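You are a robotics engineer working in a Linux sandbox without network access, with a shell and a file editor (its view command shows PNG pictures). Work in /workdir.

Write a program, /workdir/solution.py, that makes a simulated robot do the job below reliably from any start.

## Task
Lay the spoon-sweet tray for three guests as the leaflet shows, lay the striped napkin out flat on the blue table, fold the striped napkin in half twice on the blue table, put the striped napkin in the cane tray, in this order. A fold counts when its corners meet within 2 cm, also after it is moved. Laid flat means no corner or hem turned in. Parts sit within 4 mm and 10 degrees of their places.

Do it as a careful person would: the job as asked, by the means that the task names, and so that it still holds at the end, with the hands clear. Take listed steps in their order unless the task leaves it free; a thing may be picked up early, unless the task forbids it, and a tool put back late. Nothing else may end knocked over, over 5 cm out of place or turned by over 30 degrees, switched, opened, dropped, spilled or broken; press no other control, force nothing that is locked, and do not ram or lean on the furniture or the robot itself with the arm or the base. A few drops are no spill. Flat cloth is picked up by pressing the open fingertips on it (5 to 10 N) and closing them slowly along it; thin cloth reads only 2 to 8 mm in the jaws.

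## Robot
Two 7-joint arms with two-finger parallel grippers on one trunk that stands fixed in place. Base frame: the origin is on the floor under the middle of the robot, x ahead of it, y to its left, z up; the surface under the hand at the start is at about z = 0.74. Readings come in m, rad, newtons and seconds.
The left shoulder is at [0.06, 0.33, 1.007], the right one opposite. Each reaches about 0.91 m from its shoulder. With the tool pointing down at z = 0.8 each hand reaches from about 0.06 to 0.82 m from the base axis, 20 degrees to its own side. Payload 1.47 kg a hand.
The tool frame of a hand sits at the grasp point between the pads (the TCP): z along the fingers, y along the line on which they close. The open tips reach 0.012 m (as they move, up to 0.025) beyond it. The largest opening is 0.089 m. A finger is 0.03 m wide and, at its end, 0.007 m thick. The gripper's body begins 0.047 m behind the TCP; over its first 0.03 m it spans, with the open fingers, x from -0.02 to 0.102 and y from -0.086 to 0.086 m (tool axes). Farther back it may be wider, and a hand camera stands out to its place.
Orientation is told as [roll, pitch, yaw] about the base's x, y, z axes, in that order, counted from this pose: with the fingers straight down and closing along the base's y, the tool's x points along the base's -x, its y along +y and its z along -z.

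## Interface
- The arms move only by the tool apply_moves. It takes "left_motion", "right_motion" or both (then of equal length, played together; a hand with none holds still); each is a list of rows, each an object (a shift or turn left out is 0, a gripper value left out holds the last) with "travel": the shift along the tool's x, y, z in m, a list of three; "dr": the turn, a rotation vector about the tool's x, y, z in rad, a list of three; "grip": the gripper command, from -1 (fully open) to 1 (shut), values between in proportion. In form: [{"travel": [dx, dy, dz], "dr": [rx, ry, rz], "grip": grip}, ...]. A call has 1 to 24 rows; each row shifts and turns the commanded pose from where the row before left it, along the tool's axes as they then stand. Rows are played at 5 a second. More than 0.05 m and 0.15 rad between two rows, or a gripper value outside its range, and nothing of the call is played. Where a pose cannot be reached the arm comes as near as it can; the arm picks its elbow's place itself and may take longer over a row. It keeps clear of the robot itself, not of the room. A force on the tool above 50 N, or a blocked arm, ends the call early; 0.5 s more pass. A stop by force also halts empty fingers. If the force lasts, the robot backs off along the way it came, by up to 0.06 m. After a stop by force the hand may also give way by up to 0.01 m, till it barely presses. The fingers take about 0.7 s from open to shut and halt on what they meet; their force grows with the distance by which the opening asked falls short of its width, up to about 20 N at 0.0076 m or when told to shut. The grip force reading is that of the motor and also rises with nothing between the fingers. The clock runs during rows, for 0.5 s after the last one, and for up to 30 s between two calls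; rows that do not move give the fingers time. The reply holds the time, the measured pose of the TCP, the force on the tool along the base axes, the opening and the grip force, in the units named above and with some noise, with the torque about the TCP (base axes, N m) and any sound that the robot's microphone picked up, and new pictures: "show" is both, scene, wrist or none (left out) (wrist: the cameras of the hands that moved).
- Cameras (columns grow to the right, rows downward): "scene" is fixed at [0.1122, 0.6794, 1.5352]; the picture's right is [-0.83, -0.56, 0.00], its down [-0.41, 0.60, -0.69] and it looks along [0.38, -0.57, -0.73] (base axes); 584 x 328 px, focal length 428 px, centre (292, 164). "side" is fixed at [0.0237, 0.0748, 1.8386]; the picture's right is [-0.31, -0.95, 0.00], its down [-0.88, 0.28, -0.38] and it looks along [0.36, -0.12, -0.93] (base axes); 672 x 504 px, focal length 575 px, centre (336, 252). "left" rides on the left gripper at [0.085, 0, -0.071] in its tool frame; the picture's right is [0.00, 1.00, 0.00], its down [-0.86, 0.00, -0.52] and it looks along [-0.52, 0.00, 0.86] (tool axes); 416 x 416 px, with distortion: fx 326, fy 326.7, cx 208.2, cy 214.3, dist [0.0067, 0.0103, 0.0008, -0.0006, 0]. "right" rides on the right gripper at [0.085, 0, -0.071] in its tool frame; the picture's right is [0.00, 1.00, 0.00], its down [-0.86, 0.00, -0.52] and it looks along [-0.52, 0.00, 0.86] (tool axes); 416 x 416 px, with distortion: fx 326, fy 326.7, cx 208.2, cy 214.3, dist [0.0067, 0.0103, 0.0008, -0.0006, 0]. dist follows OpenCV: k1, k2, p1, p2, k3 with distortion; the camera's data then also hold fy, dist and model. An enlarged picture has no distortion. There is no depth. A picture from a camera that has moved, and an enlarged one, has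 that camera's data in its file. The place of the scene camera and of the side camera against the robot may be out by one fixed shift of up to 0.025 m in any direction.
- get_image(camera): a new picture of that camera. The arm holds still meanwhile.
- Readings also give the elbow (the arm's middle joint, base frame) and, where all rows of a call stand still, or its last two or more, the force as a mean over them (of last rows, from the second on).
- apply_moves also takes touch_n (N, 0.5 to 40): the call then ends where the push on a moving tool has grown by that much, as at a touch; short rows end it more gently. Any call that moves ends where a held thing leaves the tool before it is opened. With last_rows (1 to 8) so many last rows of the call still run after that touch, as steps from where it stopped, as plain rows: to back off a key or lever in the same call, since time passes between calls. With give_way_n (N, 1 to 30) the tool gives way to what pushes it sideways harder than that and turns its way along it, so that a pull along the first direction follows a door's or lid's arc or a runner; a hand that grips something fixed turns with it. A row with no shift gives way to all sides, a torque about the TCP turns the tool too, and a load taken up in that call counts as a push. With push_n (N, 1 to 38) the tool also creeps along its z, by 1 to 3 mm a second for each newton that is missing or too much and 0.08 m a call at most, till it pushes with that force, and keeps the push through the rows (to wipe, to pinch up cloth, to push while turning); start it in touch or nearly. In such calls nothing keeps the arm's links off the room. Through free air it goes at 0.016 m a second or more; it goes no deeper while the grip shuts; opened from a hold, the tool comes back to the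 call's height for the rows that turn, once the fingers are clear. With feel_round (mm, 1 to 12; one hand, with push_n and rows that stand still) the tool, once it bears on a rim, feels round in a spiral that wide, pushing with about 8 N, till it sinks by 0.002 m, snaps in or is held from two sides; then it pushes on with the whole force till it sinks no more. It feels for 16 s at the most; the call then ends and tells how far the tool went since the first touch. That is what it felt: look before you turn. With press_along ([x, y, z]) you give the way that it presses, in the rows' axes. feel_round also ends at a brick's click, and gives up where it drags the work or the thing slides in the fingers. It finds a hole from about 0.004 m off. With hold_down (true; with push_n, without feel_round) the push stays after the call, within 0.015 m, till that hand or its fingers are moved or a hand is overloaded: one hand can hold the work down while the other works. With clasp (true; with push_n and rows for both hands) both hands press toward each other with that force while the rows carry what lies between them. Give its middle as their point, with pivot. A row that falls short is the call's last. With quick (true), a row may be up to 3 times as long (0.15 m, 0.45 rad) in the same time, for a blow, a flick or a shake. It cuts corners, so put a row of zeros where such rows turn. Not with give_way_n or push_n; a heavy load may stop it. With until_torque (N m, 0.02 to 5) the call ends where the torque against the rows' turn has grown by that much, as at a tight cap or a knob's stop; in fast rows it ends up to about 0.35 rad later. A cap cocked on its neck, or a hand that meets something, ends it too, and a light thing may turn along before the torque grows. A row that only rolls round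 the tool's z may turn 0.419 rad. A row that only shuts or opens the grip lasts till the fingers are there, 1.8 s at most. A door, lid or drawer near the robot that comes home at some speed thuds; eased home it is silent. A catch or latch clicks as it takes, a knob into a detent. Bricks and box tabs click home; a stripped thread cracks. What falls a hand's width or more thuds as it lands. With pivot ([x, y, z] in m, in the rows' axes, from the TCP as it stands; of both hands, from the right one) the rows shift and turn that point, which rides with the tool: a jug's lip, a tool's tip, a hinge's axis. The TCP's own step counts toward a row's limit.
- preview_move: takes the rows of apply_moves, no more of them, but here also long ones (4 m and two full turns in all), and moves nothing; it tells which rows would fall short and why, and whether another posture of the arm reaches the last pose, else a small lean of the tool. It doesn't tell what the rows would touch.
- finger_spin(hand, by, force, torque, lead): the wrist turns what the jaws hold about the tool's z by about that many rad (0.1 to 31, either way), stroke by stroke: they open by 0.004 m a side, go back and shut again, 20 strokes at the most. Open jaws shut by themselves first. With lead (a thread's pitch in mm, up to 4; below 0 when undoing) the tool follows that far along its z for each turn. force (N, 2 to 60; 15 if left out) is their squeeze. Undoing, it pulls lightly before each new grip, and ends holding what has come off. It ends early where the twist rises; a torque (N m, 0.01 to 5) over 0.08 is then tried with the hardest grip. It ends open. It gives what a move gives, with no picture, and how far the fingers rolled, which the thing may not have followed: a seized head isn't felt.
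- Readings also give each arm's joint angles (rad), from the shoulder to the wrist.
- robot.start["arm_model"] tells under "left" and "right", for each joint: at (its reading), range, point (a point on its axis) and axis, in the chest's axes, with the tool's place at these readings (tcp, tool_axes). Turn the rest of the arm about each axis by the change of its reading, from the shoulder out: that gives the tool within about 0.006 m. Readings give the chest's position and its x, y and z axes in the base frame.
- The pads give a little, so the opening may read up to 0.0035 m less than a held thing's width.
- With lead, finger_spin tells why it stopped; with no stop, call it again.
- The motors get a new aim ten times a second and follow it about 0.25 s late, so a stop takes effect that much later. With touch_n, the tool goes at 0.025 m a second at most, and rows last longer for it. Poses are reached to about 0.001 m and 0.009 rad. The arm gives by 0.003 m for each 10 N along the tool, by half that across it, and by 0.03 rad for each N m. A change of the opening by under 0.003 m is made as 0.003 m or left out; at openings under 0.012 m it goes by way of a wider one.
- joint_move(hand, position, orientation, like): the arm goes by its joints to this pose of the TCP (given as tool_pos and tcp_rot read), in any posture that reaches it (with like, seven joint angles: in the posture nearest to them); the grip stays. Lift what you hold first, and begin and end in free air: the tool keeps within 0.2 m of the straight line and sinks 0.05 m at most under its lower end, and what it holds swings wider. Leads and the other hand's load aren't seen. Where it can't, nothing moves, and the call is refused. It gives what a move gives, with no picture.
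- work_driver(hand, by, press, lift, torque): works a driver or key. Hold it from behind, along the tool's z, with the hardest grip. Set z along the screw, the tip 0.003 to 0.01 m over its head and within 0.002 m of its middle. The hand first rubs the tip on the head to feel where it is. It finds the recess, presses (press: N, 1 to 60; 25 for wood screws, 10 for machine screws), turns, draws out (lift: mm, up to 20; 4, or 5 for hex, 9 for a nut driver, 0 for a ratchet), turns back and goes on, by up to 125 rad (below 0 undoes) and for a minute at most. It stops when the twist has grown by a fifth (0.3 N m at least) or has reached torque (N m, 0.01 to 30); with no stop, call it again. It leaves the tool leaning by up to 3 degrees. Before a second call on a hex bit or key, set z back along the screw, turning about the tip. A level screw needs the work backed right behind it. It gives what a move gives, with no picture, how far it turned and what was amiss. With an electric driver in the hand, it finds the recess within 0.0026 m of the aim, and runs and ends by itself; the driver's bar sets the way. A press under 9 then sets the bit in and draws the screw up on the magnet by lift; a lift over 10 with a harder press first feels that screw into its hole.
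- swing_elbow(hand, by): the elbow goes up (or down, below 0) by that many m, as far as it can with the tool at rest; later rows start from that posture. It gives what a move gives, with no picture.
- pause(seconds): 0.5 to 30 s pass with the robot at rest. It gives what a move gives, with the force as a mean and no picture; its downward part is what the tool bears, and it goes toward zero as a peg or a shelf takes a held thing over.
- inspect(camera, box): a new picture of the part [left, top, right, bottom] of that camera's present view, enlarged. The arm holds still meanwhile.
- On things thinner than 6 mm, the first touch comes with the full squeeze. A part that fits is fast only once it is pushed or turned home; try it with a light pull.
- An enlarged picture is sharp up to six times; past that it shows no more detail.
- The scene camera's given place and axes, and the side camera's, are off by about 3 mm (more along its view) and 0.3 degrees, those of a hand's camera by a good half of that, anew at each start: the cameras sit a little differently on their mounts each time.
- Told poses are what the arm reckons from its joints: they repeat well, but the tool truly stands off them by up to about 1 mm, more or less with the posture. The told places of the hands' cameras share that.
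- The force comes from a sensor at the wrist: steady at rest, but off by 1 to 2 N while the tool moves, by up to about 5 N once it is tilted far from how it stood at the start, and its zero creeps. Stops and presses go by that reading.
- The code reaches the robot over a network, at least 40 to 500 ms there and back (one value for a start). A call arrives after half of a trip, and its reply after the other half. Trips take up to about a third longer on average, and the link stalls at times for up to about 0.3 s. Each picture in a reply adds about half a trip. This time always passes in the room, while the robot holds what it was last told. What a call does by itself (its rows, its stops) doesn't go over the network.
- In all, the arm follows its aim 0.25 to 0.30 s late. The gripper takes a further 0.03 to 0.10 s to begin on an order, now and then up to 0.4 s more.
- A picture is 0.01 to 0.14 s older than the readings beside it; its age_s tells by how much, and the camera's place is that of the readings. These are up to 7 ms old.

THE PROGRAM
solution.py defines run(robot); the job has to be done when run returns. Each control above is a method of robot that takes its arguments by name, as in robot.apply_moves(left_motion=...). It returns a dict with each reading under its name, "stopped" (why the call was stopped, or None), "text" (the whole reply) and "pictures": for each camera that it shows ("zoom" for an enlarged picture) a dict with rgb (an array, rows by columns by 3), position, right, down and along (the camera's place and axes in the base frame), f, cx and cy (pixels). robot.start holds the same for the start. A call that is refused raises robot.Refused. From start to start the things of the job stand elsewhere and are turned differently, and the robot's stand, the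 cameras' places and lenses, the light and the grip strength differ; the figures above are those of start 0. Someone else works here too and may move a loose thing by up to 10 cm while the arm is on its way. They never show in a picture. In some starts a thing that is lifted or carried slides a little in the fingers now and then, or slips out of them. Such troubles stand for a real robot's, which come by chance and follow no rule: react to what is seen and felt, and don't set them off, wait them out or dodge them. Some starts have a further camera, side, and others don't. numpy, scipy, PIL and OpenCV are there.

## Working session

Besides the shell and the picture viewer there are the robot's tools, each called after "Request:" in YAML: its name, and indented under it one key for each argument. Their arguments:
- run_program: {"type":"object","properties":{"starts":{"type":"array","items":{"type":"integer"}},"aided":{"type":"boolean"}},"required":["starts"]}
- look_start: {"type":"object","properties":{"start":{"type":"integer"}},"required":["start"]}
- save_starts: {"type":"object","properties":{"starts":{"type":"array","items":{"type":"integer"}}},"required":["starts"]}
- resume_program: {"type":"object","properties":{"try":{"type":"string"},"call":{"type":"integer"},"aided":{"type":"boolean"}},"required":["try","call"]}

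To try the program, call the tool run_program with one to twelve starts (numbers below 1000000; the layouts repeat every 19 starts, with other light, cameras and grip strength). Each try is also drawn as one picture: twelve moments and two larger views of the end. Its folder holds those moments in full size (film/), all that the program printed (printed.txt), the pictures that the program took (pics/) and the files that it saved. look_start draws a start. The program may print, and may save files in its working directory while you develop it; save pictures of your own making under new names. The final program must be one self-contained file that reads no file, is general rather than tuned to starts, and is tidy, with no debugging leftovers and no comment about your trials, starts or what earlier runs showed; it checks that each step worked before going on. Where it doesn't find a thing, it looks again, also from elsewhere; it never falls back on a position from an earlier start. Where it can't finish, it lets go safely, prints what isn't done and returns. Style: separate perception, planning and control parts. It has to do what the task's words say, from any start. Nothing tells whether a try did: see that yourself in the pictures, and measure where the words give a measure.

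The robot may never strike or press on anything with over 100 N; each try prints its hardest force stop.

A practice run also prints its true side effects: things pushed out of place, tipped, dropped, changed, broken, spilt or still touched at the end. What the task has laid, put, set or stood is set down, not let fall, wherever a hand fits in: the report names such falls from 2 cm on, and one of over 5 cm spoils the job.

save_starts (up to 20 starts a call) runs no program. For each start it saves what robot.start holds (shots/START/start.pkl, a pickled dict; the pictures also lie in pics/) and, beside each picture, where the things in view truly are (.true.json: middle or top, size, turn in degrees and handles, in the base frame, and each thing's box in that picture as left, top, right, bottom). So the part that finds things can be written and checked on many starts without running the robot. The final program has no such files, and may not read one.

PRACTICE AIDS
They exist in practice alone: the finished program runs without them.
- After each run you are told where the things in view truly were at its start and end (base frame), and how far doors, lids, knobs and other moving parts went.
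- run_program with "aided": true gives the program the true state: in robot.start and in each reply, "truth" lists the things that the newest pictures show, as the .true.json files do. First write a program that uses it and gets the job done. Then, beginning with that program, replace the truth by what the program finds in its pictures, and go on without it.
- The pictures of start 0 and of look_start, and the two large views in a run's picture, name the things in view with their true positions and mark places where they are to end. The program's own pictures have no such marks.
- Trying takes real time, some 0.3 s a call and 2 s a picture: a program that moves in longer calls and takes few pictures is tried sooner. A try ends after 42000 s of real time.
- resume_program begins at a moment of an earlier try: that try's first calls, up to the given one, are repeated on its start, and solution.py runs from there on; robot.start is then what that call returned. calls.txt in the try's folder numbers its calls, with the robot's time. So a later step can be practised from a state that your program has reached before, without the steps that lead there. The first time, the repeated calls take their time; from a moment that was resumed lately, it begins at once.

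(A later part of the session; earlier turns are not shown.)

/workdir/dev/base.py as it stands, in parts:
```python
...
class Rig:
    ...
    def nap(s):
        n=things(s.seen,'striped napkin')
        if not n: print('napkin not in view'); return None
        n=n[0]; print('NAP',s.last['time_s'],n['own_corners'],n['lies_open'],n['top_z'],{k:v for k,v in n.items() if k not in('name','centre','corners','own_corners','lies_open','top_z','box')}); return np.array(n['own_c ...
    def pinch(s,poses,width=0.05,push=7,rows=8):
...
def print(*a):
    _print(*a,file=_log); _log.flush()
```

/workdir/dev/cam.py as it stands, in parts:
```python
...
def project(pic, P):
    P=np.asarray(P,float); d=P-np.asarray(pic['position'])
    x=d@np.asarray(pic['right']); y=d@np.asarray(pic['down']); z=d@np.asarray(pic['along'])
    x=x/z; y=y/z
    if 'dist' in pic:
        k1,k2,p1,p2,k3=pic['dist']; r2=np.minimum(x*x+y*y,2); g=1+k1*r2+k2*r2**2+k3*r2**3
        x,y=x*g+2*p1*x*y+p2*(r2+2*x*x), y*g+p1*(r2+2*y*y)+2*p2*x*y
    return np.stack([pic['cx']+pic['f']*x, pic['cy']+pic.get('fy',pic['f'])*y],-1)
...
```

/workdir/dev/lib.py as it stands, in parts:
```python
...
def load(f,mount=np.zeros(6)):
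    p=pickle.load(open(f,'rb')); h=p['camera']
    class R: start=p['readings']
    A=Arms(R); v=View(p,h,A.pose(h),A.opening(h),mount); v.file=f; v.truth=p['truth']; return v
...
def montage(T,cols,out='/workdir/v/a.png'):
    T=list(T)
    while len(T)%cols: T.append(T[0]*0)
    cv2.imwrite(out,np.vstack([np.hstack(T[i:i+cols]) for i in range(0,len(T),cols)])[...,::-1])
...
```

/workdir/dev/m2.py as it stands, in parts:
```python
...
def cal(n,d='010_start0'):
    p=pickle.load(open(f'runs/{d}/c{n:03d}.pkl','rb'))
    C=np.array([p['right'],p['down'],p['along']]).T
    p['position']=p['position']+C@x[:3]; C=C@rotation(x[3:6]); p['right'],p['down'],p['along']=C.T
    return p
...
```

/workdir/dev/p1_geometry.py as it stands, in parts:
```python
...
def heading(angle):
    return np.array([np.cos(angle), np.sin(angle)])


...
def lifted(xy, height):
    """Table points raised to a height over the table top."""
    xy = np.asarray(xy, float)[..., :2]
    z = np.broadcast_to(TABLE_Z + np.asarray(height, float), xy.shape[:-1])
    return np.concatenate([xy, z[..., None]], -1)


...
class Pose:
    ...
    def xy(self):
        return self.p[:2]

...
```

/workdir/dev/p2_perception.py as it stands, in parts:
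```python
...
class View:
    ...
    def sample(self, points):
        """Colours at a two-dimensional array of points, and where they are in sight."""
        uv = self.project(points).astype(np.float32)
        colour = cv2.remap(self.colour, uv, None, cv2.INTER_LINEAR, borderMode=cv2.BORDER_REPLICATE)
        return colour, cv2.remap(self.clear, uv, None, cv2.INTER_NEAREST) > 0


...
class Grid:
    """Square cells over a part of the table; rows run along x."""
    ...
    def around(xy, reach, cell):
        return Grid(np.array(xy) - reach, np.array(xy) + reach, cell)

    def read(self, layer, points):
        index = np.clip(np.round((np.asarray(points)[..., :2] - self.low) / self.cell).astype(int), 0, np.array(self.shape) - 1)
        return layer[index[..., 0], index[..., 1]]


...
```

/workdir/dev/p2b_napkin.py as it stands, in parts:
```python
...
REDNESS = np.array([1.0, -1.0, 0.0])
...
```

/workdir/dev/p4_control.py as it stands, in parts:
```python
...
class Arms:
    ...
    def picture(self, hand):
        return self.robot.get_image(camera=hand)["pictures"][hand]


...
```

```bash
cd /workdir/dev; cat t60.py; python3 t60.py '066*' 2; python3 t60.py '063*' 2
```

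```text
# fold stages: corners relative to the held line (along, ahead, down) in mm: before, hanging, landed.  t60.py 'run*' 1|2
import sys,re,glob,ast,numpy as np
F=int(sys.argv[2]); P=lambda s:[float(x) for x in re.findall(r'-?\d+\.\d+',s)]
def rel(C,mid,yaw,z=0.74):
    b=np.array([np.cos(yaw),np.sin(yaw)]); a=np.array([-b[1],b[0]])
    return np.c_[(C[:,:2]-mid[:2])@a,(C[:,:2]-mid[:2])@b,z-C[:,2]]*1000
def sc(C):
    D=sorted(np.linalg.norm(p-q) for i,p in enumerate(C) for q in C[:i]); return 'E%.0f'%(1000*D[-1]) if F==2 else 'e%.0f %.0f'%(1000*D[0],1000*D[1])
def row(t,R,order,tail=''): print('   %s'%t,*['%4.0f %4.0f %3.0f|'%tuple(r) for r in R[order]],tail)
for d in sorted(glob.glob('/workdir/runs/'+sys.argv[1])):
    on=False; C0=None
    for l in open(d+'/log.txt'):
        m=re.match(r'  #\d+ pic right look<view.*?(\[\[.*\]\])',l)
        if m:
            C0=np.array(ast.literal_eval(m[1]))
            if on==2: row('R',rel(C0,np.array(L1[:2]),L1[2]),order,sc(C0)+' '+l.split()[0])
            on=False
        if l.startswith('FOLD'):
            v=P(l); L0,L1=v[:5],v[5:10]; on=(L0[3]<0.2)==(F==2); pre=C0
        if on and l.startswith('PINCH'): pin=l.split()[1:3]
        if on and l.startswith('LANDING'):
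            R0=rel(pre,np.array(L0[:2]),L0[2]); order=np.lexsort((R0[:,0]*(F==1)-R0[:,2]*(F==2),R0[:,1]>0)); print(d[-3:],*pin,l.split()[1]); row('0',R0,order)
        if on and l.startswith('STAGE'):
            x=ast.literal_eval(l.split(None,3)[3]); on=2
            if x['C'] is None: continue
            T=np.array(x['tips']); C=np.array(x['C']); a=(T[0]-T[1])[:2]; mid=T.mean(0)
            row(l[6],rel(C,mid,np.arctan2(-a[0],a[1]),mid[2]),order,sc(C))
292 l3.5 r3.5 edge
   0  -67 -139  -1|  -65 -132  -2|  -66  139  -1|  -60  136 -10| 
   H  -75  -42  94|  -74  -47  73|  -65  -32  97|  -77  -17  89| E34
   R  -94  -90  -7|  -88  -79  -9|  -79  -86  -8|  -99  -68  -5| E27 #449
292 l4.3 r2.0 edge
   0  -67 -136  -1|  -61 -133 -15|  -65  138  -1|  -65  138  -2| 
   H   24   -3 172|  -58  -34  83|   30   17 168|  -68  -15  98| E133
   R   23 -170  -1|  -72  -89 -13|   38 -166  -1|  -86  -89  -1| E146 #681
293 l2.3 r1.7 edge
   0  -58 -143   0|  -57 -138 -10|  -67  130  -1|  -67  134  -4| 
   H  -24  -25 147|  -42  -26 125|  -17    6 143|  -74  -16  91| E80
   R  -37 -143  -1|  -45 -128 -10|  -16 -140  -8|  -87  -82  -3| E92 #701
294 l3.5 r2.9 slot
   0  -63 -128   0|  -72 -135  -4|  -58  137  -7|  -60  136 -12| 
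   H  -57    2 117|  -69  -17 117|  -69    8 116|  -69   16 113| E33
   R  -64 -117  -1|  -81 -114  -9|  -68 -116  -1|  -69 -111  -1| E19 #733
296 l4.7 r3.6 slot
   0  -67 -137  -1|  -69 -135 -10|  -66  133  -1|  -66  136  -3| 
   H  -67  -12 124|  -62  -29 115|  -69   -1 119|  -70    7 119| E37
   R  -71 -121  -2|  -70 -117 -12|  -64 -121  -3|  -68 -114  -1| E12 #572
297 l4.0 r2.8 edge
   0  -64 -136  -1|  -65 -135  -8|  -66  135  -1|  -64  140  -2| 
   H  -61   -7 124|  -62  -18 118|  -56   -6 125|  -63    6 123| E25
   R  -68 -120  -1|  -70 -117  -8|  -69 -117  -1|  -76 -113  -1| E11 #644
297 l3.1 r4.3 edge
   0  -62 -135  -1|  -58 -130 -15|  -62  139  -1|  -58  139  -2| 
   H  -54  -17 126|  -66  -39  93|  -62  -18 119|  -64  -14 112| E41
298 l2.8 r3.1 slot
   0  -65 -135  -1|  -66 -128  -2|  -66  136  -1|  -65  135 -12| 
   H  -62  -25 122|  -69  -25 106|  -64  -15 121|  -76   -2 113| E29
   R  -69 -121  -4|  -71 -111  -6|  -57 -122  -4|  -65 -111  -1| E18 #430
300 l4.4 r2.9 edge
   0  -69 -135  -1|  -68 -137  -3|  -67  136  -1|  -65  133  -8| 
   H  -63   -6 130|  -69  -12 120|  -68    4 129|  -69   21 120| E33
   R  -67 -125  -2|  -72 -119  -6|  -72 -122  -1|  -73 -115  -1| E12 #481
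300 l3.6 r2.9 edge
   0  -63 -134  -3|  -64 -138  -4|  -65  139  -1|  -63  134  -9| 
   H  -59   -2 125|  -64   -7 118|  -68   17 127|  -67   28 116| E35
   R  -58 -126 -11|  -65 -121  -6|  -67 -126  -5|  -69 -116  -1| E18 #709
302 l3.2 r3.2 slot
   0  -65 -138  -2|  -67 -134  -3|  -68  137  -1|  -66  129  -1| 
   H  -54  -13 129|  -64  -17 119|  -63    7 125|  -58    7 122| E25
   R  -71 -122  -8|  -74 -114  -6|  -72 -115  -1|  -67 -119  -6| E10 #646
302 l3.2 r2.7 slot
   0  -63 -136  -1|  -68 -134  -8|  -66  131  -1|  -69  136  -5| 
   H  -61  -30 118|  -66  -40 101|  -55   17 114|  -73    8 114| E59
309 l2.9 r8.8 slot
   0  -63 -138  -1|  -69 -130  -2|  -63  134  -1|  -64  139  -6| 
   H  -24   -0 149|  -75   -5 100|  -25   15 147|  -73   20 112| E71
   R   18 -145  -1|  -73 -100  -4|   10 -115  -1|  -71 -110  -2| E102 #564
264 l2.4 r9.2 table
   0  -67 -139  -1|  -71 -131  -6|  -55  115   0|  -67  138  -1| 
   H  -32   32 139|  -73   -6 105|   -9   20 139|  -62   11 122| E77
   R  -36 -143  -1|  -68 -111  -2|   -6 -129  -9|  -67 -116  -1| E65 #174
264 l4.1 r2.4 table
   0  -66 -138  -1|  -63 -129 -11|  -67  129  -1|  -68  135 -10| 
   H  -61  -17 130|  -59  -23 115|  -54    2 120|  -69   17 117| E41
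   R  -70 -127  -2|  -64 -117 -15|  -50 -111  -6|  -75 -103  -8| E26 #317
266 l4.0 r2.8 edge
   0  -70 -137  -1|  -66 -130  -3|  -68  138  -1|  -69  135  -1| 
   H  -65  -11 130|  -66  -13 118|  -74   17 118|  -63    0 127| E32
   R  -69 -127  -4|  -66 -119  -6|  -74 -115  -1|  -68 -123  -3| E13 #145
266 l3.7 r2.5 edge
   0  -68 -135  -1|  -65 -132 -11|  -70  129  -1|  -68  135  -2| 
   H  -62  -14 130|  -62  -30 116|  -59    4 128|  -62    0 124| E36
   R  -63 -128  -1|  -65 -118 -10|  -62 -125  -1|  -72 -115  -1| E16 #342
267 l3.6 r3.3 edge
   0  -66 -137  -6|  -64 -139  -7|  -66  129  -1|  -65  136  -3| 
   H  -61  -29 122|  -64  -30 116|  -54  -18 115|  -62   -1 124| E30
   R  -73 -117 -11|  -73 -115 -12|  -67 -115  -6|  -73 -113  -1| E11 #194
267 l2.4 r2.7 edge
   0  -64 -136  -1|  -62 -135  -8|  -68  134  -1|  -67  131  -3| 
   H  -64  -18 122|  -67  -26 110|  -65   -1 121|  -68   -2 117| E27
   R  -70 -117  -2|  -70 -111  -9|  -70 -116  -1|  -73 -110  -1| E9 #336
267 l3.3 r2.4 edge
   0  -64 -129  -1|  -55 -134  -3|  -69  131  -5|  -55  128  -7| 
   H  -63  -15 129|  -62  -21 109|  -67   -2 128|  -57    0 112| E27
268 l2.4 r3.2 edge
   0  -68 -137  -1|  -64 -133  -3|  -66  136  -1|  -62  136  -3| 
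   H  -62  -11 127|  -62  -16 117|  -59   -9 127|  -64   13 122| E30
   R  -67 -121  -6|  -63 -115  -8|  -65 -120  -5|  -69 -114  -5| E7 #188
269 l2.3 r1.9 edge
   0  -65 -128  -4|  -66 -137  -7|  -65  144  -3|  -62  141  -4| 
   H  -25  -34 138|  -48  -32 129|  -22   46 140|  -68   17 106| E84
   R  -38 -138  -8|  -60 -128  -1|  -31 -153  -1|  -87  -91  -3| E84 #157
269 l2.7 r2.3 edge
   0  -59 -128  -5|  -65 -135  -7|  -61  139  -1|  -63  141  -2| 
   H  -22  -22 136|  -53  -18 127|  -67    8 115|  -68   12 105| E65
   R  -29 -138  -7|  -57 -129  -1|  -76 -106  -1|  -85  -90  -1| E74 #436
270 l2.4 r10.4 edge
   0  -68 -134  -1|  -68 -135  -7|  -70  140  -1|  -58  128 -17| 
   H  -14   -9 155|  -70   -8 116|  -20   28 142|  -62   33 102| E83
   R  -15 -153  -7|  -70 -118  -6|  -22 -153  -6|  -74 -102  -1| E78 #284
271 l2.4 r2.8 table
   0  -63 -140  -1|  -69 -138  -3|  -68  137  -1|  -66  135  -1| 
   H  -60  -16 128|  -64  -24 119|  -67   18 119|  -61   -1 126| E42
   R  -68 -126  -1|  -69 -120  -3|  -71  -84  -1|  -61 -122  -1| E42 #181
271 l2.4 r3.2 table
   0  -57 -139  -1|  -64 -135 -10|  -66  135  -1|  -67  138  -2| 
   H  -55  -25 119|  -60  -34 113|  -59  -14 122|  -71   14 116| E49
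   R  -74 -113  -1|  -76 -108  -8|  -69 -113  -3|  -83  -88  -1| E29 #382
272 l2.4 r2.0 edge
   0  -67 -128  -1|  -66 -136  -1|  -67  142  -5|  -64  134 -11| 
   H  -31   -3 139|  -65  -21 112|    4   39 138|  -54   37 112| E94
   R  -22 -143  -1|  -60 -120  -1|  -11 -156  -1|  -58 -101  -1| E72 #364
275 l4.3 r2.6 table
   0  -67 -133  -1|  -62 -134  -1|  -64  137  -1|  -67  133  -7| 
   H  -64  -20 119|  -60   -0 128|  -65   15 127|  -66   20 116| E40
   R  -68 -118  -4|  -61 -126  -1|  -65 -124  -1|  -71 -101  -1| E27 #230
276 l2.3 r2.9 table
   0  -65 -135  -1|  -63 -123 -13|  -66  138  -2|  -70  141  -9| 
   H  -63   -6 124|  -42  -49  95|  -61   11 122|  -73   16 111| E74
   R  -74 -119  -3|  -69 -101 -14|  -66 -118  -4|  -84  -91  -1| E33 #376
278 l3.5 r2.9 edge
   0  -64 -137  -1|  -63 -135  -2|  -65  133  -1|  -64  141  -2| 
   H  -62  -14 126|  -63  -22 118|  -57  -12 125|  -61    2 126| E25
   R  -69 -122  -2|  -67 -119  -4|  -67 -117  -1|  -73 -114  -1| E9 #144
278 l3.2 r1.9 edge
   0  -54 -138  -1|  -52 -137  -7|  -62  140  -2|  -60  135  -5| 
   H   60  -25 163|  -20  -30 125|   33   16 160|  -46   -4 108| E121
   R   77 -163  -1|  -17 -134  -4|   41 -157  -1|  -55  -96  -1| E148 #362
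278 l1.6 r8.3 edge
   0  -60 -134  -7|  -61 -129  -7|  -57  142  -5|  -58  138  -6| 
   H  -12   -6 114|   36  -28 145|   38   -0 157|  -54   -8 115| E101
279 l5.7 r3.0 table
   0  -59 -136  -1|  -60 -136  -1|  -56  138  -1|  -63  138  -3| 
   H  -62  -12 127|  -64  -13 121|  -54   -5 126|  -67   -0 121| E15
   R  -68 -123  -7|  -65 -119  -8|  -57 -122  -7|  -75 -106  -4| E24 #261
```

```bash
cd /workdir/dev; cat > t82.py <<'E'
# width readings while the scooped corner is held
import sys,re,glob
for d in sorted(glob.glob('/workdir/runs/'+sys.argv[1])):
    L=open(d+'/log.txt').read().split('\n')
    for i,l in enumerate(L):
        if l.startswith('SNAP shut'):
            w=[m[1][3:]+'/'+m[2] for k in L[i-3:i+12] for m in [re.search(r' w(0\.00\d+) g(\d+)',k)] if m]
            print(d[-3:],l[9:],*w)
E
python3 t82.py '06[1-6]*'
```

```text
221  54  -34   -1   30| -13   -8   10| -19    5   15| -33    8   26 E30 w3.8 038/8 035/6 035/7 035/7
221  63   31    3    1|  17    2   -4|  23    1   10|  27    3   13 E20 w3.5 035/28 032/28 032/28 032/28 032/28
264  331   33    1    4|  27    2    0|  17    1  -16|   7    1    9 E27 w3.2 032/27 032/27 032/28 027/28 032/28
266  168   25    1   -8|  29    1    3|  33    2    4|  27    2   -0 E14 w3.7 037/28 031/28 031/28 031/28 031/28
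266  356   35    2    6|  30    1    5|  28    1   -8|  33    3   -2 E16 w3.7 037/28 031/28 031/28 031/28 031/28
267  209   32    2    5|  25    1    7|  26    1    1|  33    3    4 E8 w3.6 036/24 033/24 033/24 033/24 033/24
267  351   20    1   -5|  23    1    2|  27    1    2|  25    3   -2 E10 w3.6 036/24 033/24 033/24 033/24 033/24
268  202   29    0   -5|  31    1    3|  35    2    0|  31    2   -1 E8 w3.6 036/24 032/24 032/24 032/24 032/24
271  205   -2   -5  -29|  12    1    4|  30    1    2|  31    2   -4 E45 w3.2 032/9 028/9 028/8 028/8 028/8
271  406    9    1  -19|  19    1    9|  24    3    4|  26    2    1 E30 w3.2 032/28 028/28 028/28 028/28 028/28
275  246   33    3    2|  16    1  -12|  29    1    8|  31    2   13 E29 w3.3 033/28 026/28 026/28 026/28 026/28
276  400   30    0   12|  21    2    2|  14   -0  -14|  20    0   18 E33 w3.5 035/10 032/8 032/8 032/8 032/8
278  159   24    1   -4|  24    1    3|  30    2    4|  28    3    3 E10 w3.2 032/28 032/28 032/28 032/28 032/28
292  464   16    2  -11|   8    1   15|  27    2    9|  23    3    3 E27 w3.2 032/12 029/10 029/10 029/10 029/10
294  758   32    3   -6|  15    1   -2|  19    0    3|  21    1    8 E18 w3.5 035/28 032/28 032/27 032/28 032/29
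296  595   31    2    2|  31    2   -0|  20    1   -1|  24    1    6 E11 w3.6 036/28 032/28 032/28 032/27 032/28
297  659   19    1   -5|  21    1    4|  24    2    7|  25    3    1 E13 w3.7 037/28 031/28 031/28 031/28 031/28
298  444   13    0   -2|  19    0   13|  28    3    2|  25    3   -7 E21 w3.6 036/21 031/21 031/21 031/21 031/20
300  495   33    2    1|  22    1   -4|  32    1    3|  31    2    8 E15 w3.6 036/20 032/20 032/20 032/19 032/19
300  723   29    3    4|  27    2   15|  30    1    6|   8    1   -2 E25 w3.6 036/20 032/20 032/20 032/20 032/20
302  661   25    1   -4|  27    2    1|  33    2    0|  32    3   -7 E10 w3.6 036/28 032/28 032/28 032/28 032/28
```

```bash
cd /workdir/dev; cat cl.py; python3 cl.py '066*' | cut -c1-1500
```

```text
# compact cloth log: cl.py 'run*'
import sys,glob,re
for d in sorted(glob.glob('/workdir/runs/'+sys.argv[1]),key=lambda s:int(s.split('start')[-1])):
    out=[]; on=False; opt={}
    for l in open(d+'/log.txt'):
        w=l.split()
        if l.startswith('TRAY DONE'): on=True
        if l.startswith('TROUBLE'): out.append('!'+l[8:50].strip())
        if not on: continue
        if l.startswith('OPT'): opt=dict(x.split('=') for x in w[1:])
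        if l.startswith('SNAP view'):
            s=float(w[4]); m=re.search(r'box \[ ?(\d+) +(\d+)\] d (-?\d+)(?: T ([\d.]+) \[(.*?)\])?',l); D=sorted(map(int,m[5].split(','))) if m[5] else [0]*6
            x='d'+m[3] if s>0.85 else 'e%d[%s,%s]d%s'%(D[1],m[1],m[2],m[3]) if D[1]<50 and D[2]>220 else 'E%d[%s,%s]d%s'%(D[5],m[1],m[2],m[3]) if D[5]<90 else ''
            out.append('| #%s %d%s'%(w[2],round(s*100),x))
        elif l.startswith('WIPE'): out.append('WIPE%s'%opt.get('wipe',''))
        elif l.startswith('TURN'): out.append('TURN%.0f%s'%(57.3*float(w[2]),'' if float(w[3])>0 else 'no'))
        elif l.startswith('FLIP'): out.append('FLIP')
        elif l.startswith('TUG'): out.append('HI' if re.search(r'h0\.3',l) else 'tug')
        elif l.startswith('FOLD'): out.append('FOLD(%s)'%'/'.join('%.0f'%(1000*float(opt[k])) for k in ('clamp','ridge') if k in opt))
        elif l.startswith('STOW'): out.append('STOW')
        elif l.startswith('PINCH'):
            m=re.search(r'opening=([\d.]+), push=(\d+), cover=([\d.]+), inset=([\d.]+), turn=([\d.]+)',l)
            k={('0.038','6'):'',('0.038','3'):'L',('0.038','4'):'A',('0.05','10'):'F',('0.044','3'):'I',('0.038','5'):'',('0.038','8'):'',('0.05','7'):'F',('0.06','8'):''}.get((m[1],m[2]),'%s/%s:'%(m[1][3:],m[2]))
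            out.append(k+'/'.join(x[1:] for x in w[1:3] if x[0] in 'lr'))
        elif l.startswith('SETBACK'): out.append('x'+w[-2][:4]+w[-1][:4])
        elif l.startswith('ALL'): out.append('DONE')
        elif l.startswith('TRACE'): out.append('t:'+w[1])
        elif l.startswith('Traceback'): out.append('CRASH')
    print(d.split('start')[-1],' '.join(out)); print()
292 | #322 33 tug 2.0 | #333 37 L5.2/5.2 | #352 41 A2.3/2.3 | #369 65 2.0/2.0 | #387 103d7 WIPE | #395 103d6 FOLD() 37/7:2.0/2.0 | #414 53e10[140,281]d3 TURN90 | #424 53e11[142,281]d4 FOLD() 44/8:4.1 44/8:3.5/9.3 44/8:3.5/3.5 | #449 27E27[146,147]d8 TURN-33 | #459 24E27[143,144]d8 STOW DONE F10.4 | #517 39 L5.2/2.0 | #536 42 A2.0/9.3 | #553 55 2.0/2.0 | #571 102d12 WIPE | #579 102d13 FLIP 2.0/2.0 | #597 62 2.0/2.0 | #614 104d11 WIPE | #622 104d4 FOLD() 37/7:2.0/2.0 | #642 53e15[140,283]d5 TURN90 | #652 53e16[142,283]d6 FOLD() 44/8:4.3 44/8:4.3/2.0 44/8:4.3/2.0 44/8:4.3/2.0 | #681 34 L2.0/0.0 xmissit !time

293 | #326 34 tug 2.3 | #337 43 2.1/2.3 | #354 80 6.7/2.1 | #373 100d24 WIPE | #381 100d23 FLIP 2.1/2.7 | #398 61 3.2/4.0 | #416 61 L8.8/5.3 | #437 62 A8.8/2.3 | #454 94d16 2.1/2.3 | #471 96d6 2.1/2.1 t:short t:short | #499 74 L2.3/2.1 | #518 96d11 4.0/2.1 | #535 98d13 WIPE | #543 97d13 FLIP 2.1/2.1 | #559 59 4.0/4.8 | #577 63 L8.8/2.7 | #596 58 A3.2/2.1 | #613 97d21 WIPE | #621 98d11 2.1/2.1 | #638 103d11 WIPE | #646 102d6 FOLD() 37/7:2.1/2.1 | #663 53e10[141,279]d5 TURN90 | #672 52e11[142,277]d5 FOLD() 44/8:2.3 44/8:2.3/2.1 44/8:2.3/2.1 44/8:2.3/1.7 | #701 30 L3.2/2.1 !time

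294 | #522 33 tug 3.5 | #533 35 L2.0/2.3 | #557 67 2.3/2.3 | #576 94d11 2.9/2.3 | #595 96d10 3.2/2.3 | #614 92d10 TURN-89 | #623 83 2.0/2.9 | #642 101d12 WIPE | #652 101d5 2.0/2.3 | #671 101d13 WIPE | #679 102d7 FOLD() 37/7:2.0/2.0 | #698 53e13[140,285]d3 TURN90 | #708 53e12[140,283]d4 FOLD() 44/8:4.1 44/8:3.5/2.9 | #733 28E19[145,151]d13 TURN-23 | #744 24E22[144,152]d13 TURN-0 | #753 26E21[146,152]d21 STOW DONE F10.4 | #785 41 L6.7/2.0 | #803 46 A2.3/2.3 | #820 88d19 2.3/4.3 | #838 92d13 9.3/2.0 | #857 100d14 WIPE | #869 101d12 WIPE | #877 101d7 2.3/2.0 !time

295 | #384 34 tug 2.4 | #395 36 L1.8/2.8 | #415 44 3.8/2.1 | #433 53 2.4/2.1 | #450 88d15 TURN-88 | #459 79 2.8/2.1 | #478 101d10 WIPE | #486 100d6 2.1/2.4 | #505 101d5 2.8/2.1 | #522 102d11 WIPE | #530 102d12 FLIP 2.1/2.1 | #546 63 2.8/2.4 | #563 69 2.1/3.5 | #580 72 L3.2/3.8 | #597 71 A3.5/2.4 | #614 72 HI 1.8 | #626 47 I2.1/8.4 | #646 63 2.4/2.1 | #664 90d7 2.1/2.1 | #682 96d22 2.1/1.0 | #699 49 L4.9/2.4 | #718 57 2.4/2.1 | #737 95d21 WIPE | #745 78 2.8/2.4 | #762 100d23 WIPE | #770 99d23 FLIP 2.4/4.9 | #786 62 2.4/2.1 !time

296 | #431 37 tug 2.2 | #442 43 tug L1.4 | #453 35 HI A2.2 | #465 63 2.2/2.5 | #485 80 2.5/2.2 | #503 100d5 2.5/2.5 | #522 105d3 FOLD() 37/7:2.2/2.2 | #541 54e10[141,284]d5 TURN90 | #552 54e9[142,283]d5 FOLD() 44/8:5.0 44/8:4.7/3.6 | #572 28E12[144,146]d6 TURN-21 | #581 24E20[144,149]d6 TURN-2 | #590 25E17[145,148]d16 STOW DONE F4.0 | #649 20E77[119,153]d19 HI L3.2 | #663 34 2.5/4.0 | #682 39 L2.2/4.3 | #705 45 A3.2/2.5 | #724 84 2.5/2.5 | #742 91d15 4.3/2.2 | #761 88d8 TURN-92 | #770 70 2.2/2.9 !time

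297 | #550 35 tug 2.8 | #561 45 1.9/3.7 | #578 86d9 1.9/1.9 | #596 104d6 FOLD() 37/7:1.9/1.9 | #615 53e8[141,281]d4 TURN90 | #625 53e7[141,281]d4 FOLD() 44/8:4.0 44/8:4.0/2.8 | #644 28E11[143,145]d6 TURN-20 | #654 23E13[142,144]d6 STOW DONE F6.5 | #714 20E65[127,148]d17 HI L1.9 | #726 40 1.9/1.9 | #745 69 1.9/1.9 | #762 102d13 WIPE | #770 102d5 2.5/2.5 | #787 104d13 WIPE | #796 104d14 FLIP 1.9/2.5 | #812 63 2.5/9.6 | #832 73 2.5/1.9 | #849 103d13 WIPE | #857 103d8 WIPE | #865 104d7 WIPE | #873 104d6 FOLD() 37/7:3.1/1.9 | #892 53e16[141,281]d6 TURN90 | #901 53e15[142,282]d8 FOLD() 44/8:3.1 44/8:3.1/4.3 !time

298 | #318 33 tug 2.8 | #329 34 tug L2.0 | #342 34 A2.5/2.5 | #360 69 3.6/2.0 | #379 104d5 FOLD() 37/7:2.0/2.0 | #400 53e11[142,281]d6 TURN90 | #409 53e11[139,281]d4 FOLD() 44/8:2.8 44/8:2.8/3.1 | #430 28E18[147,148]d11 TURN-20 | #439 24E18[144,150]d13 STOW DONE F11.2 | #471 45e11[139,280]d10 L3.6/6.4 | #493 29 A4.8/2.0 | #513 49 5.9/1.1 | #532 48 L6.7/8.7 | #551 51 A5.6/4.8 | #570 50 HI 2.0 | #582 40 HI I2.0 | #594 39 HI F6.7 | #606 38 L5.6/1.7 | #626 46 3.6/2.5 | #645 50 L5.9/4.8 !time

299 | #932 35 tug 2.3 | #943 40 L7.4/3.1 | #961 57 2.3/2.7 | #978 92d15 2.3/2.0 | #997 96d7 2.3/2.0 | #1016 92d8 3.1/2.3 | #1034 85 2.0/2.0 | #1051 101d10 WIPE | #1059 101d11 2.0/2.0 | #1077 97d7 3.5/2.3 | #1095 92d9 2.0/2.3 | #1112 103d13 WIPE | #1120 102d11 FLIP 2.3/2.3 | #1137 62 2.3/2.0 | #1154 71 4.7/3.5 | #1171 72 L3.5/3.9 | #1188 71 A2.0/3.9 !time

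300 | #370 33 tug 2.0 | #381 46 2.0/2.0 | #398 84 2.0/2.0 | #417 100d6 2.3/2.3 | #434 105d2 FOLD() 37/7:2.0/4.8 | #451 54e8[141,282]d4 TURN76 | #461 53e8[141,279]d4 FOLD() 44/8:4.4 44/8:4.4/2.9 | #481 28E12[142,146]d4 TURN-19 | #490 24E15[144,144]d6 STOW DONE F10.8 | #522 44 L3.6/3.6 | #542 48 A8.1/8.8 | #561 48 HI 2.3 | #573 37 I1.6/2.0 | #590 50 3.6/2.9 | #607 88d11 2.0/2.3 | #626 102d10 WIPE | #636 84 TURN-89 | #645 71 L2.0/2.3 | #664 102d4 FOLD() 37/7:2.0/2.0 | #681 53e10[141,283]d5 TURN76 | #690 53e10[140,282]d4 FOLD() 44/8:3.6 44/8:3.6/2.9 | #709 27E18[142,146]d5 TURN-17 | #718 24E24[142,144]d6 STOW DONE F6.0 !time

301 | #422 34 tug 2.4 | #433 45 2.0/8.8 | #453 74 2.0/1.6 | #472 102d4 FOLD() 37/7:2.0/2.0 | #492 53e8[140,282]d5 TURN90 | #501 53e8[141,282]d6 FOLD() 44/8:2.4 44/8:2.4/0.0 44/8:2.4/0.0 44/8:2.4/0.0 xmissit | #528 39 L2.0/2.4 | #545 30 A2.0/6.8 | #563 39 2.0/3.2 | #581 40 L2.4/6.0 | #598 41 A2.0/4.0 | #615 42 HI 2.8 | #627 38 I8.8/1.6 | #647 37 F7.2/2.0 | #667 37 L2.4/1.6 | #690 36 HI A2.4 | #702 44 2.0/2.0 | #719 78 2.0/2.0 | #736 95d13 2.0/2.0 !time

302 | #519 34 tug 2.1 | #530 33 tug L6.3 | #543 29 HI A2.3 | #555 43 2.3/3.6 | #573 88d3 2.3/2.3 | #590 104d5 FOLD() 37/7:2.1/2.1 | #611 54e9[141,283]d6 TURN90 | #624 53e8[141,282]d5 FOLD() 44/8:3.6 44/8:3.2/3.2 | #646 28E10[143,147]d7 TURN-20 | #656 24E13[145,146]d8 STOW DONE F6.7 | #715 16E19[102,143]d9 HI L2.7 | #728 39 2.1/2.3 | #746 64 2.1/2.3 | #764 99d29 WIPE | #772 100d17 2.3/2.3 | #791 97d9 2.1/2.1 | #810 104d9 WIPE | #818 104d3 FOLD() 37/7:2.1/2.1 | #839 53e9[143,283]d4 TURN90 | #849 53e9[141,282]d4 FOLD() 44/8:3.2 44/8:3.2/2.7 !time

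309 | #406 34 tug 4.3 | #417 37 L2.0/8.5 | #438 38 A1.6/2.0 | #455 70 TURN-90 | #467 62 2.0/5.6 | #485 96d6 2.0/2.0 | #503 102d4 FOLD() 37/7:2.0/2.0 | #525 53e9[140,281]d8 TURN90 | #534 52e10[140,280]d9 FOLD() 44/8:2.9 44/8:2.9/8.8 44/8:2.9/8.8 44/8:2.9/8.8 | #564 29 TURN-23 | #574 28 | #576 29 TURN0 xtabledge | #586 31 tug L6.5 | #597 30 HI A2.0 | #609 42 5.9/2.0 | #628 56 10.1/6.5 | #648 91d6 2.0/2.0 | #666 103d3 FOLD() 37/7:2.0/2.0 | #687 53e10[140,285]d7 TURN90 | #696 53e10[140,284]d7 FOLD() 44/8:2.3 44/8:2.3/0.7 44/8:2.3/2.3 44/8:2.3/0.0 xmissit | #723 44e11[138,258]d8 L2.3/2.0 !time
```

```bash
cd /workdir/dev; cat > t83.py <<'E'
# top views by number, with true corners (digits) and the next pinch places: t83.py cols size RUN:n,n,.. ...
from lib import *
import re
cols,size=int(sys.argv[1]),int(sys.argv[2]); T=[]
for a in sys.argv[3:]:
    d,ns=a.split(':'); d=glob.glob('/workdir/runs/'+d)[0]; L=open(d+'/log.txt').read().split('\n')
    for n in map(int,ns.split(',')):
        v=load(f'{d}/c{n:03d}.pkl'); t=[t for t in v.truth or [] if t['name']=='striped napkin']
        ray=v.axes[:,2]; c=(v.eye+ray*(0.74-v.eye[2])/ray[2])[:2]
        g=Grid.around(c,0.3,0.004); col,seen=v.sample(lifted(g.xy,0.001)); red=(col@REDNESS>0.9)&seen; c=np.median(g.xy[red],0)
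        H=0.2; S,U=np.meshgrid(np.linspace(H,-H,size),np.linspace(H,-H,size)); P=np.stack([c[0]+U,c[1]+S],-1)
        im=cv2.remap(v.picture['rgb'],v.project(lifted(P,0.001)).astype(np.float32),None,cv2.INTER_CUBIC)
        px=lambda p:(int((H-(p[1]-c[1]))/2/H*size),int((H-(p[0]-c[0]))/2/H*size))
        if t:
            for k,p in enumerate(t[0]['own_corners']): cv2.circle(im,px(p),2,(0,0,255),-1); cv2.putText(im,str(k),px(p),0,0.45,(0,0,0),1)
        i=[k for k,l in enumerate(L) if l.startswith('  #%d '%n)][0]; seen={}
        for l in L[i+2:i+40]:
            if 'look<view' in l: break
            m=re.search(r'touch_down<\S*(pinch_up|wipe)\S* ([LR]) P\((\S+) (\S+) h\S+ y(\S+)',l)
            if m: seen[m[2]]=np.array([float(m[3]),float(m[4])]),float(m[5])
        for p,y in seen.values(): cv2.line(im,px(p+0.02*heading(y+np.pi/2)),px(p-0.02*heading(y+np.pi/2)),(0,255,0),2)
        cv2.putText(im,'%s #%d'%(d[-3:],n),(3,12),0,0.4,(255,255,0),1); T.append(im)
montage(T,cols)
E
OMP_NUM_THREADS=1 python3 t83.py 5 250 '066*293:381,398,416,543,559' '066*295:530,546,563,580,786' '066*297:796,812,832' '066*292:579,597' '066*299:1120,1137,1154,1171,1188'
```

```text
(no output)
```

View /workdir/v/a.png

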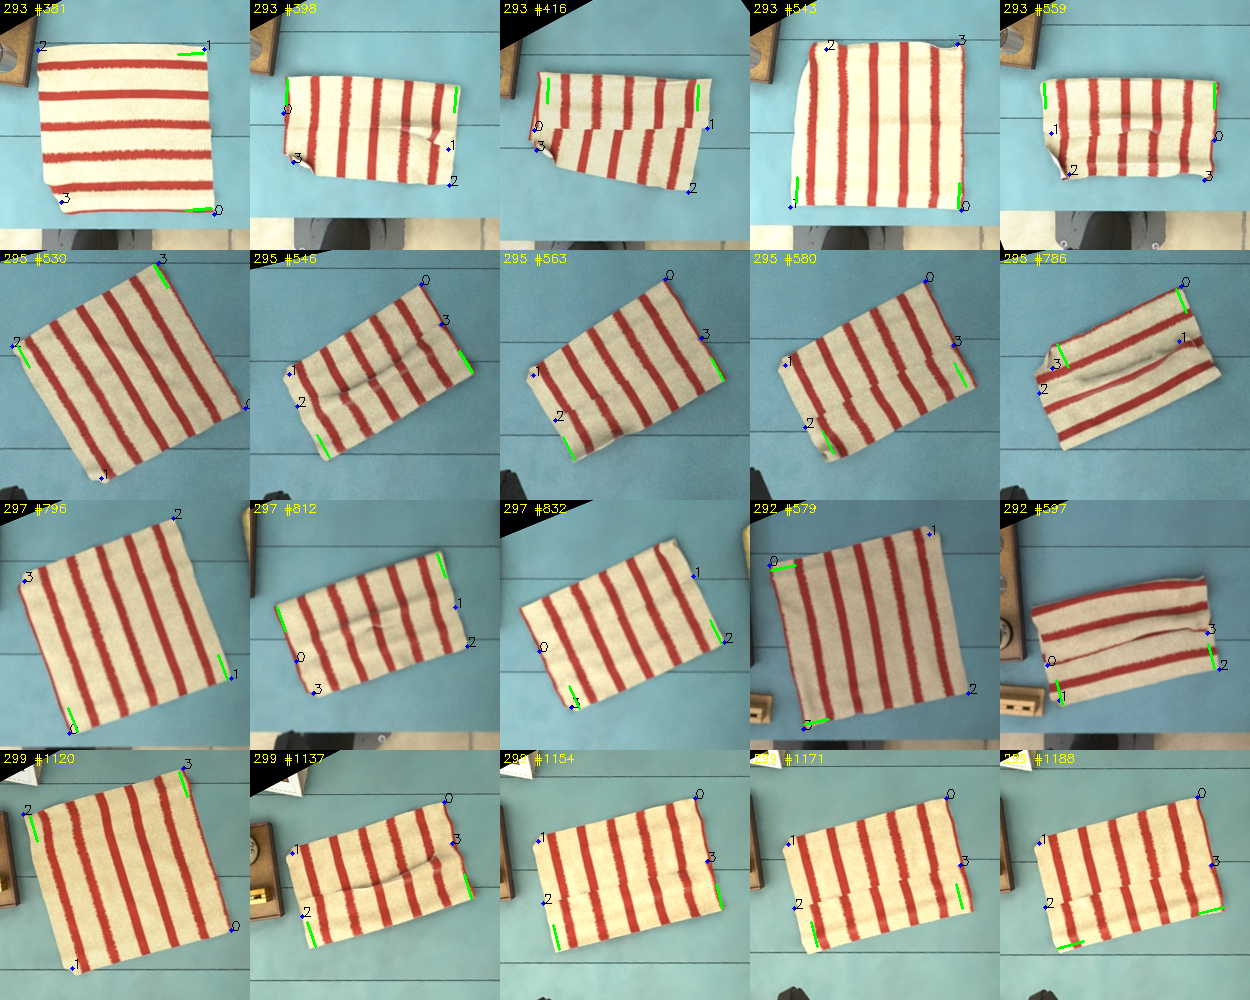

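```bash
cd /workdir/runs; for s in 293:398 295:546 295:563 297:812 299:1137 299:1154 299:1171; do d=066_start${s%:*}; grep -v '^  #' $d/log.txt | grep -A4 -B2 "SNAP view ${s#*:} " | grep -E 'EDGE|FLIP' | cut -c1-150; echo; done
```

```text
EDGE Tip(0.558 0.056 t1.5 l0.86) Tip(0.543 -0.224 t1.4 l1.00) 2.4497 0.0115 best 2.4497

FLIP Line(0.438 -0.222 y0.50 s0.256 h0.008) 0.0326
EDGE Tip(0.320 -0.130 t1.4 l1.00) Tip(0.462 -0.372 t1.6 l0.79) 2.4579 0.0201 best 2.4579

EDGE Tip(0.287 -0.163 t1.5 l0.97) Tip(0.420 -0.410 t1.5 l0.99) 2.5489 0.0201 best 2.5489

FLIP Line(0.473 -0.141 y0.35 s0.254 h0.008) 0.0202
EDGE Tip(0.482 0.014 t1.4 l0.79) Tip(0.571 -0.254 t1.5 l1.00) 2.4378 0.0079 best 2.4378

FLIP Line(0.483 -0.089 y0.25 s0.247 h0.008) 0.0081
EDGE Tip(0.381 0.023 t1.5 l1.00) Tip(0.464 -0.242 t1.6 l0.72) 2.384 0.0109 best 2.384

EDGE Tip(0.347 -0.001 t1.5 l1.00) Tip(0.416 -0.271 t1.6 l0.90) 2.6359 0.0126 best 2.6359

EDGE Tip(0.328 -0.005 t1.3 l1.00) Tip(0.395 -0.271 t1.4 l0.77) 2.4784 0.0147 best 2.4784
```

```bash
cd /workdir/dev; OMP_NUM_THREADS=1 python3 t83.py 6 215 '066*294:557,576,595,614,623,642' '066*299:961,978,997,1016,1034,1059' '066*299:1077,1095' '066*295:664,682,699,737' '066*296:724,742,761' '066*302:764,772,791'
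```

```text
(no output)
```

View /workdir/v/a.png

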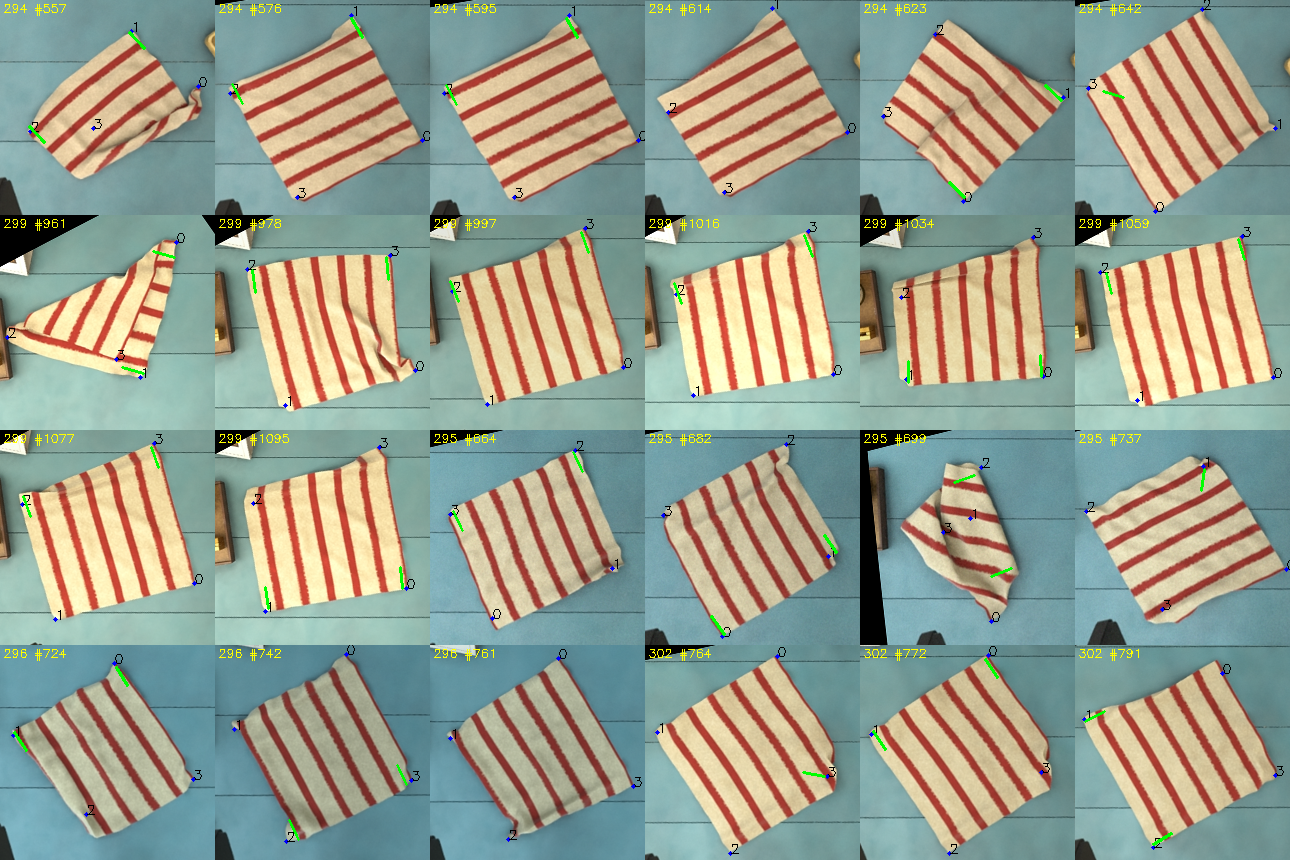

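```bash
cd /workdir/dev; OMP_NUM_THREADS=1 python3 t83.py 6 215 '066*301:528,545,563,581,598,615,627,647,667,690' '066*298:471,493,513,532,551,570,582,594' '066*300:522,542,561' '066*309:723' '066*292:681' '066*293:701'
```

```text
(no output)
```

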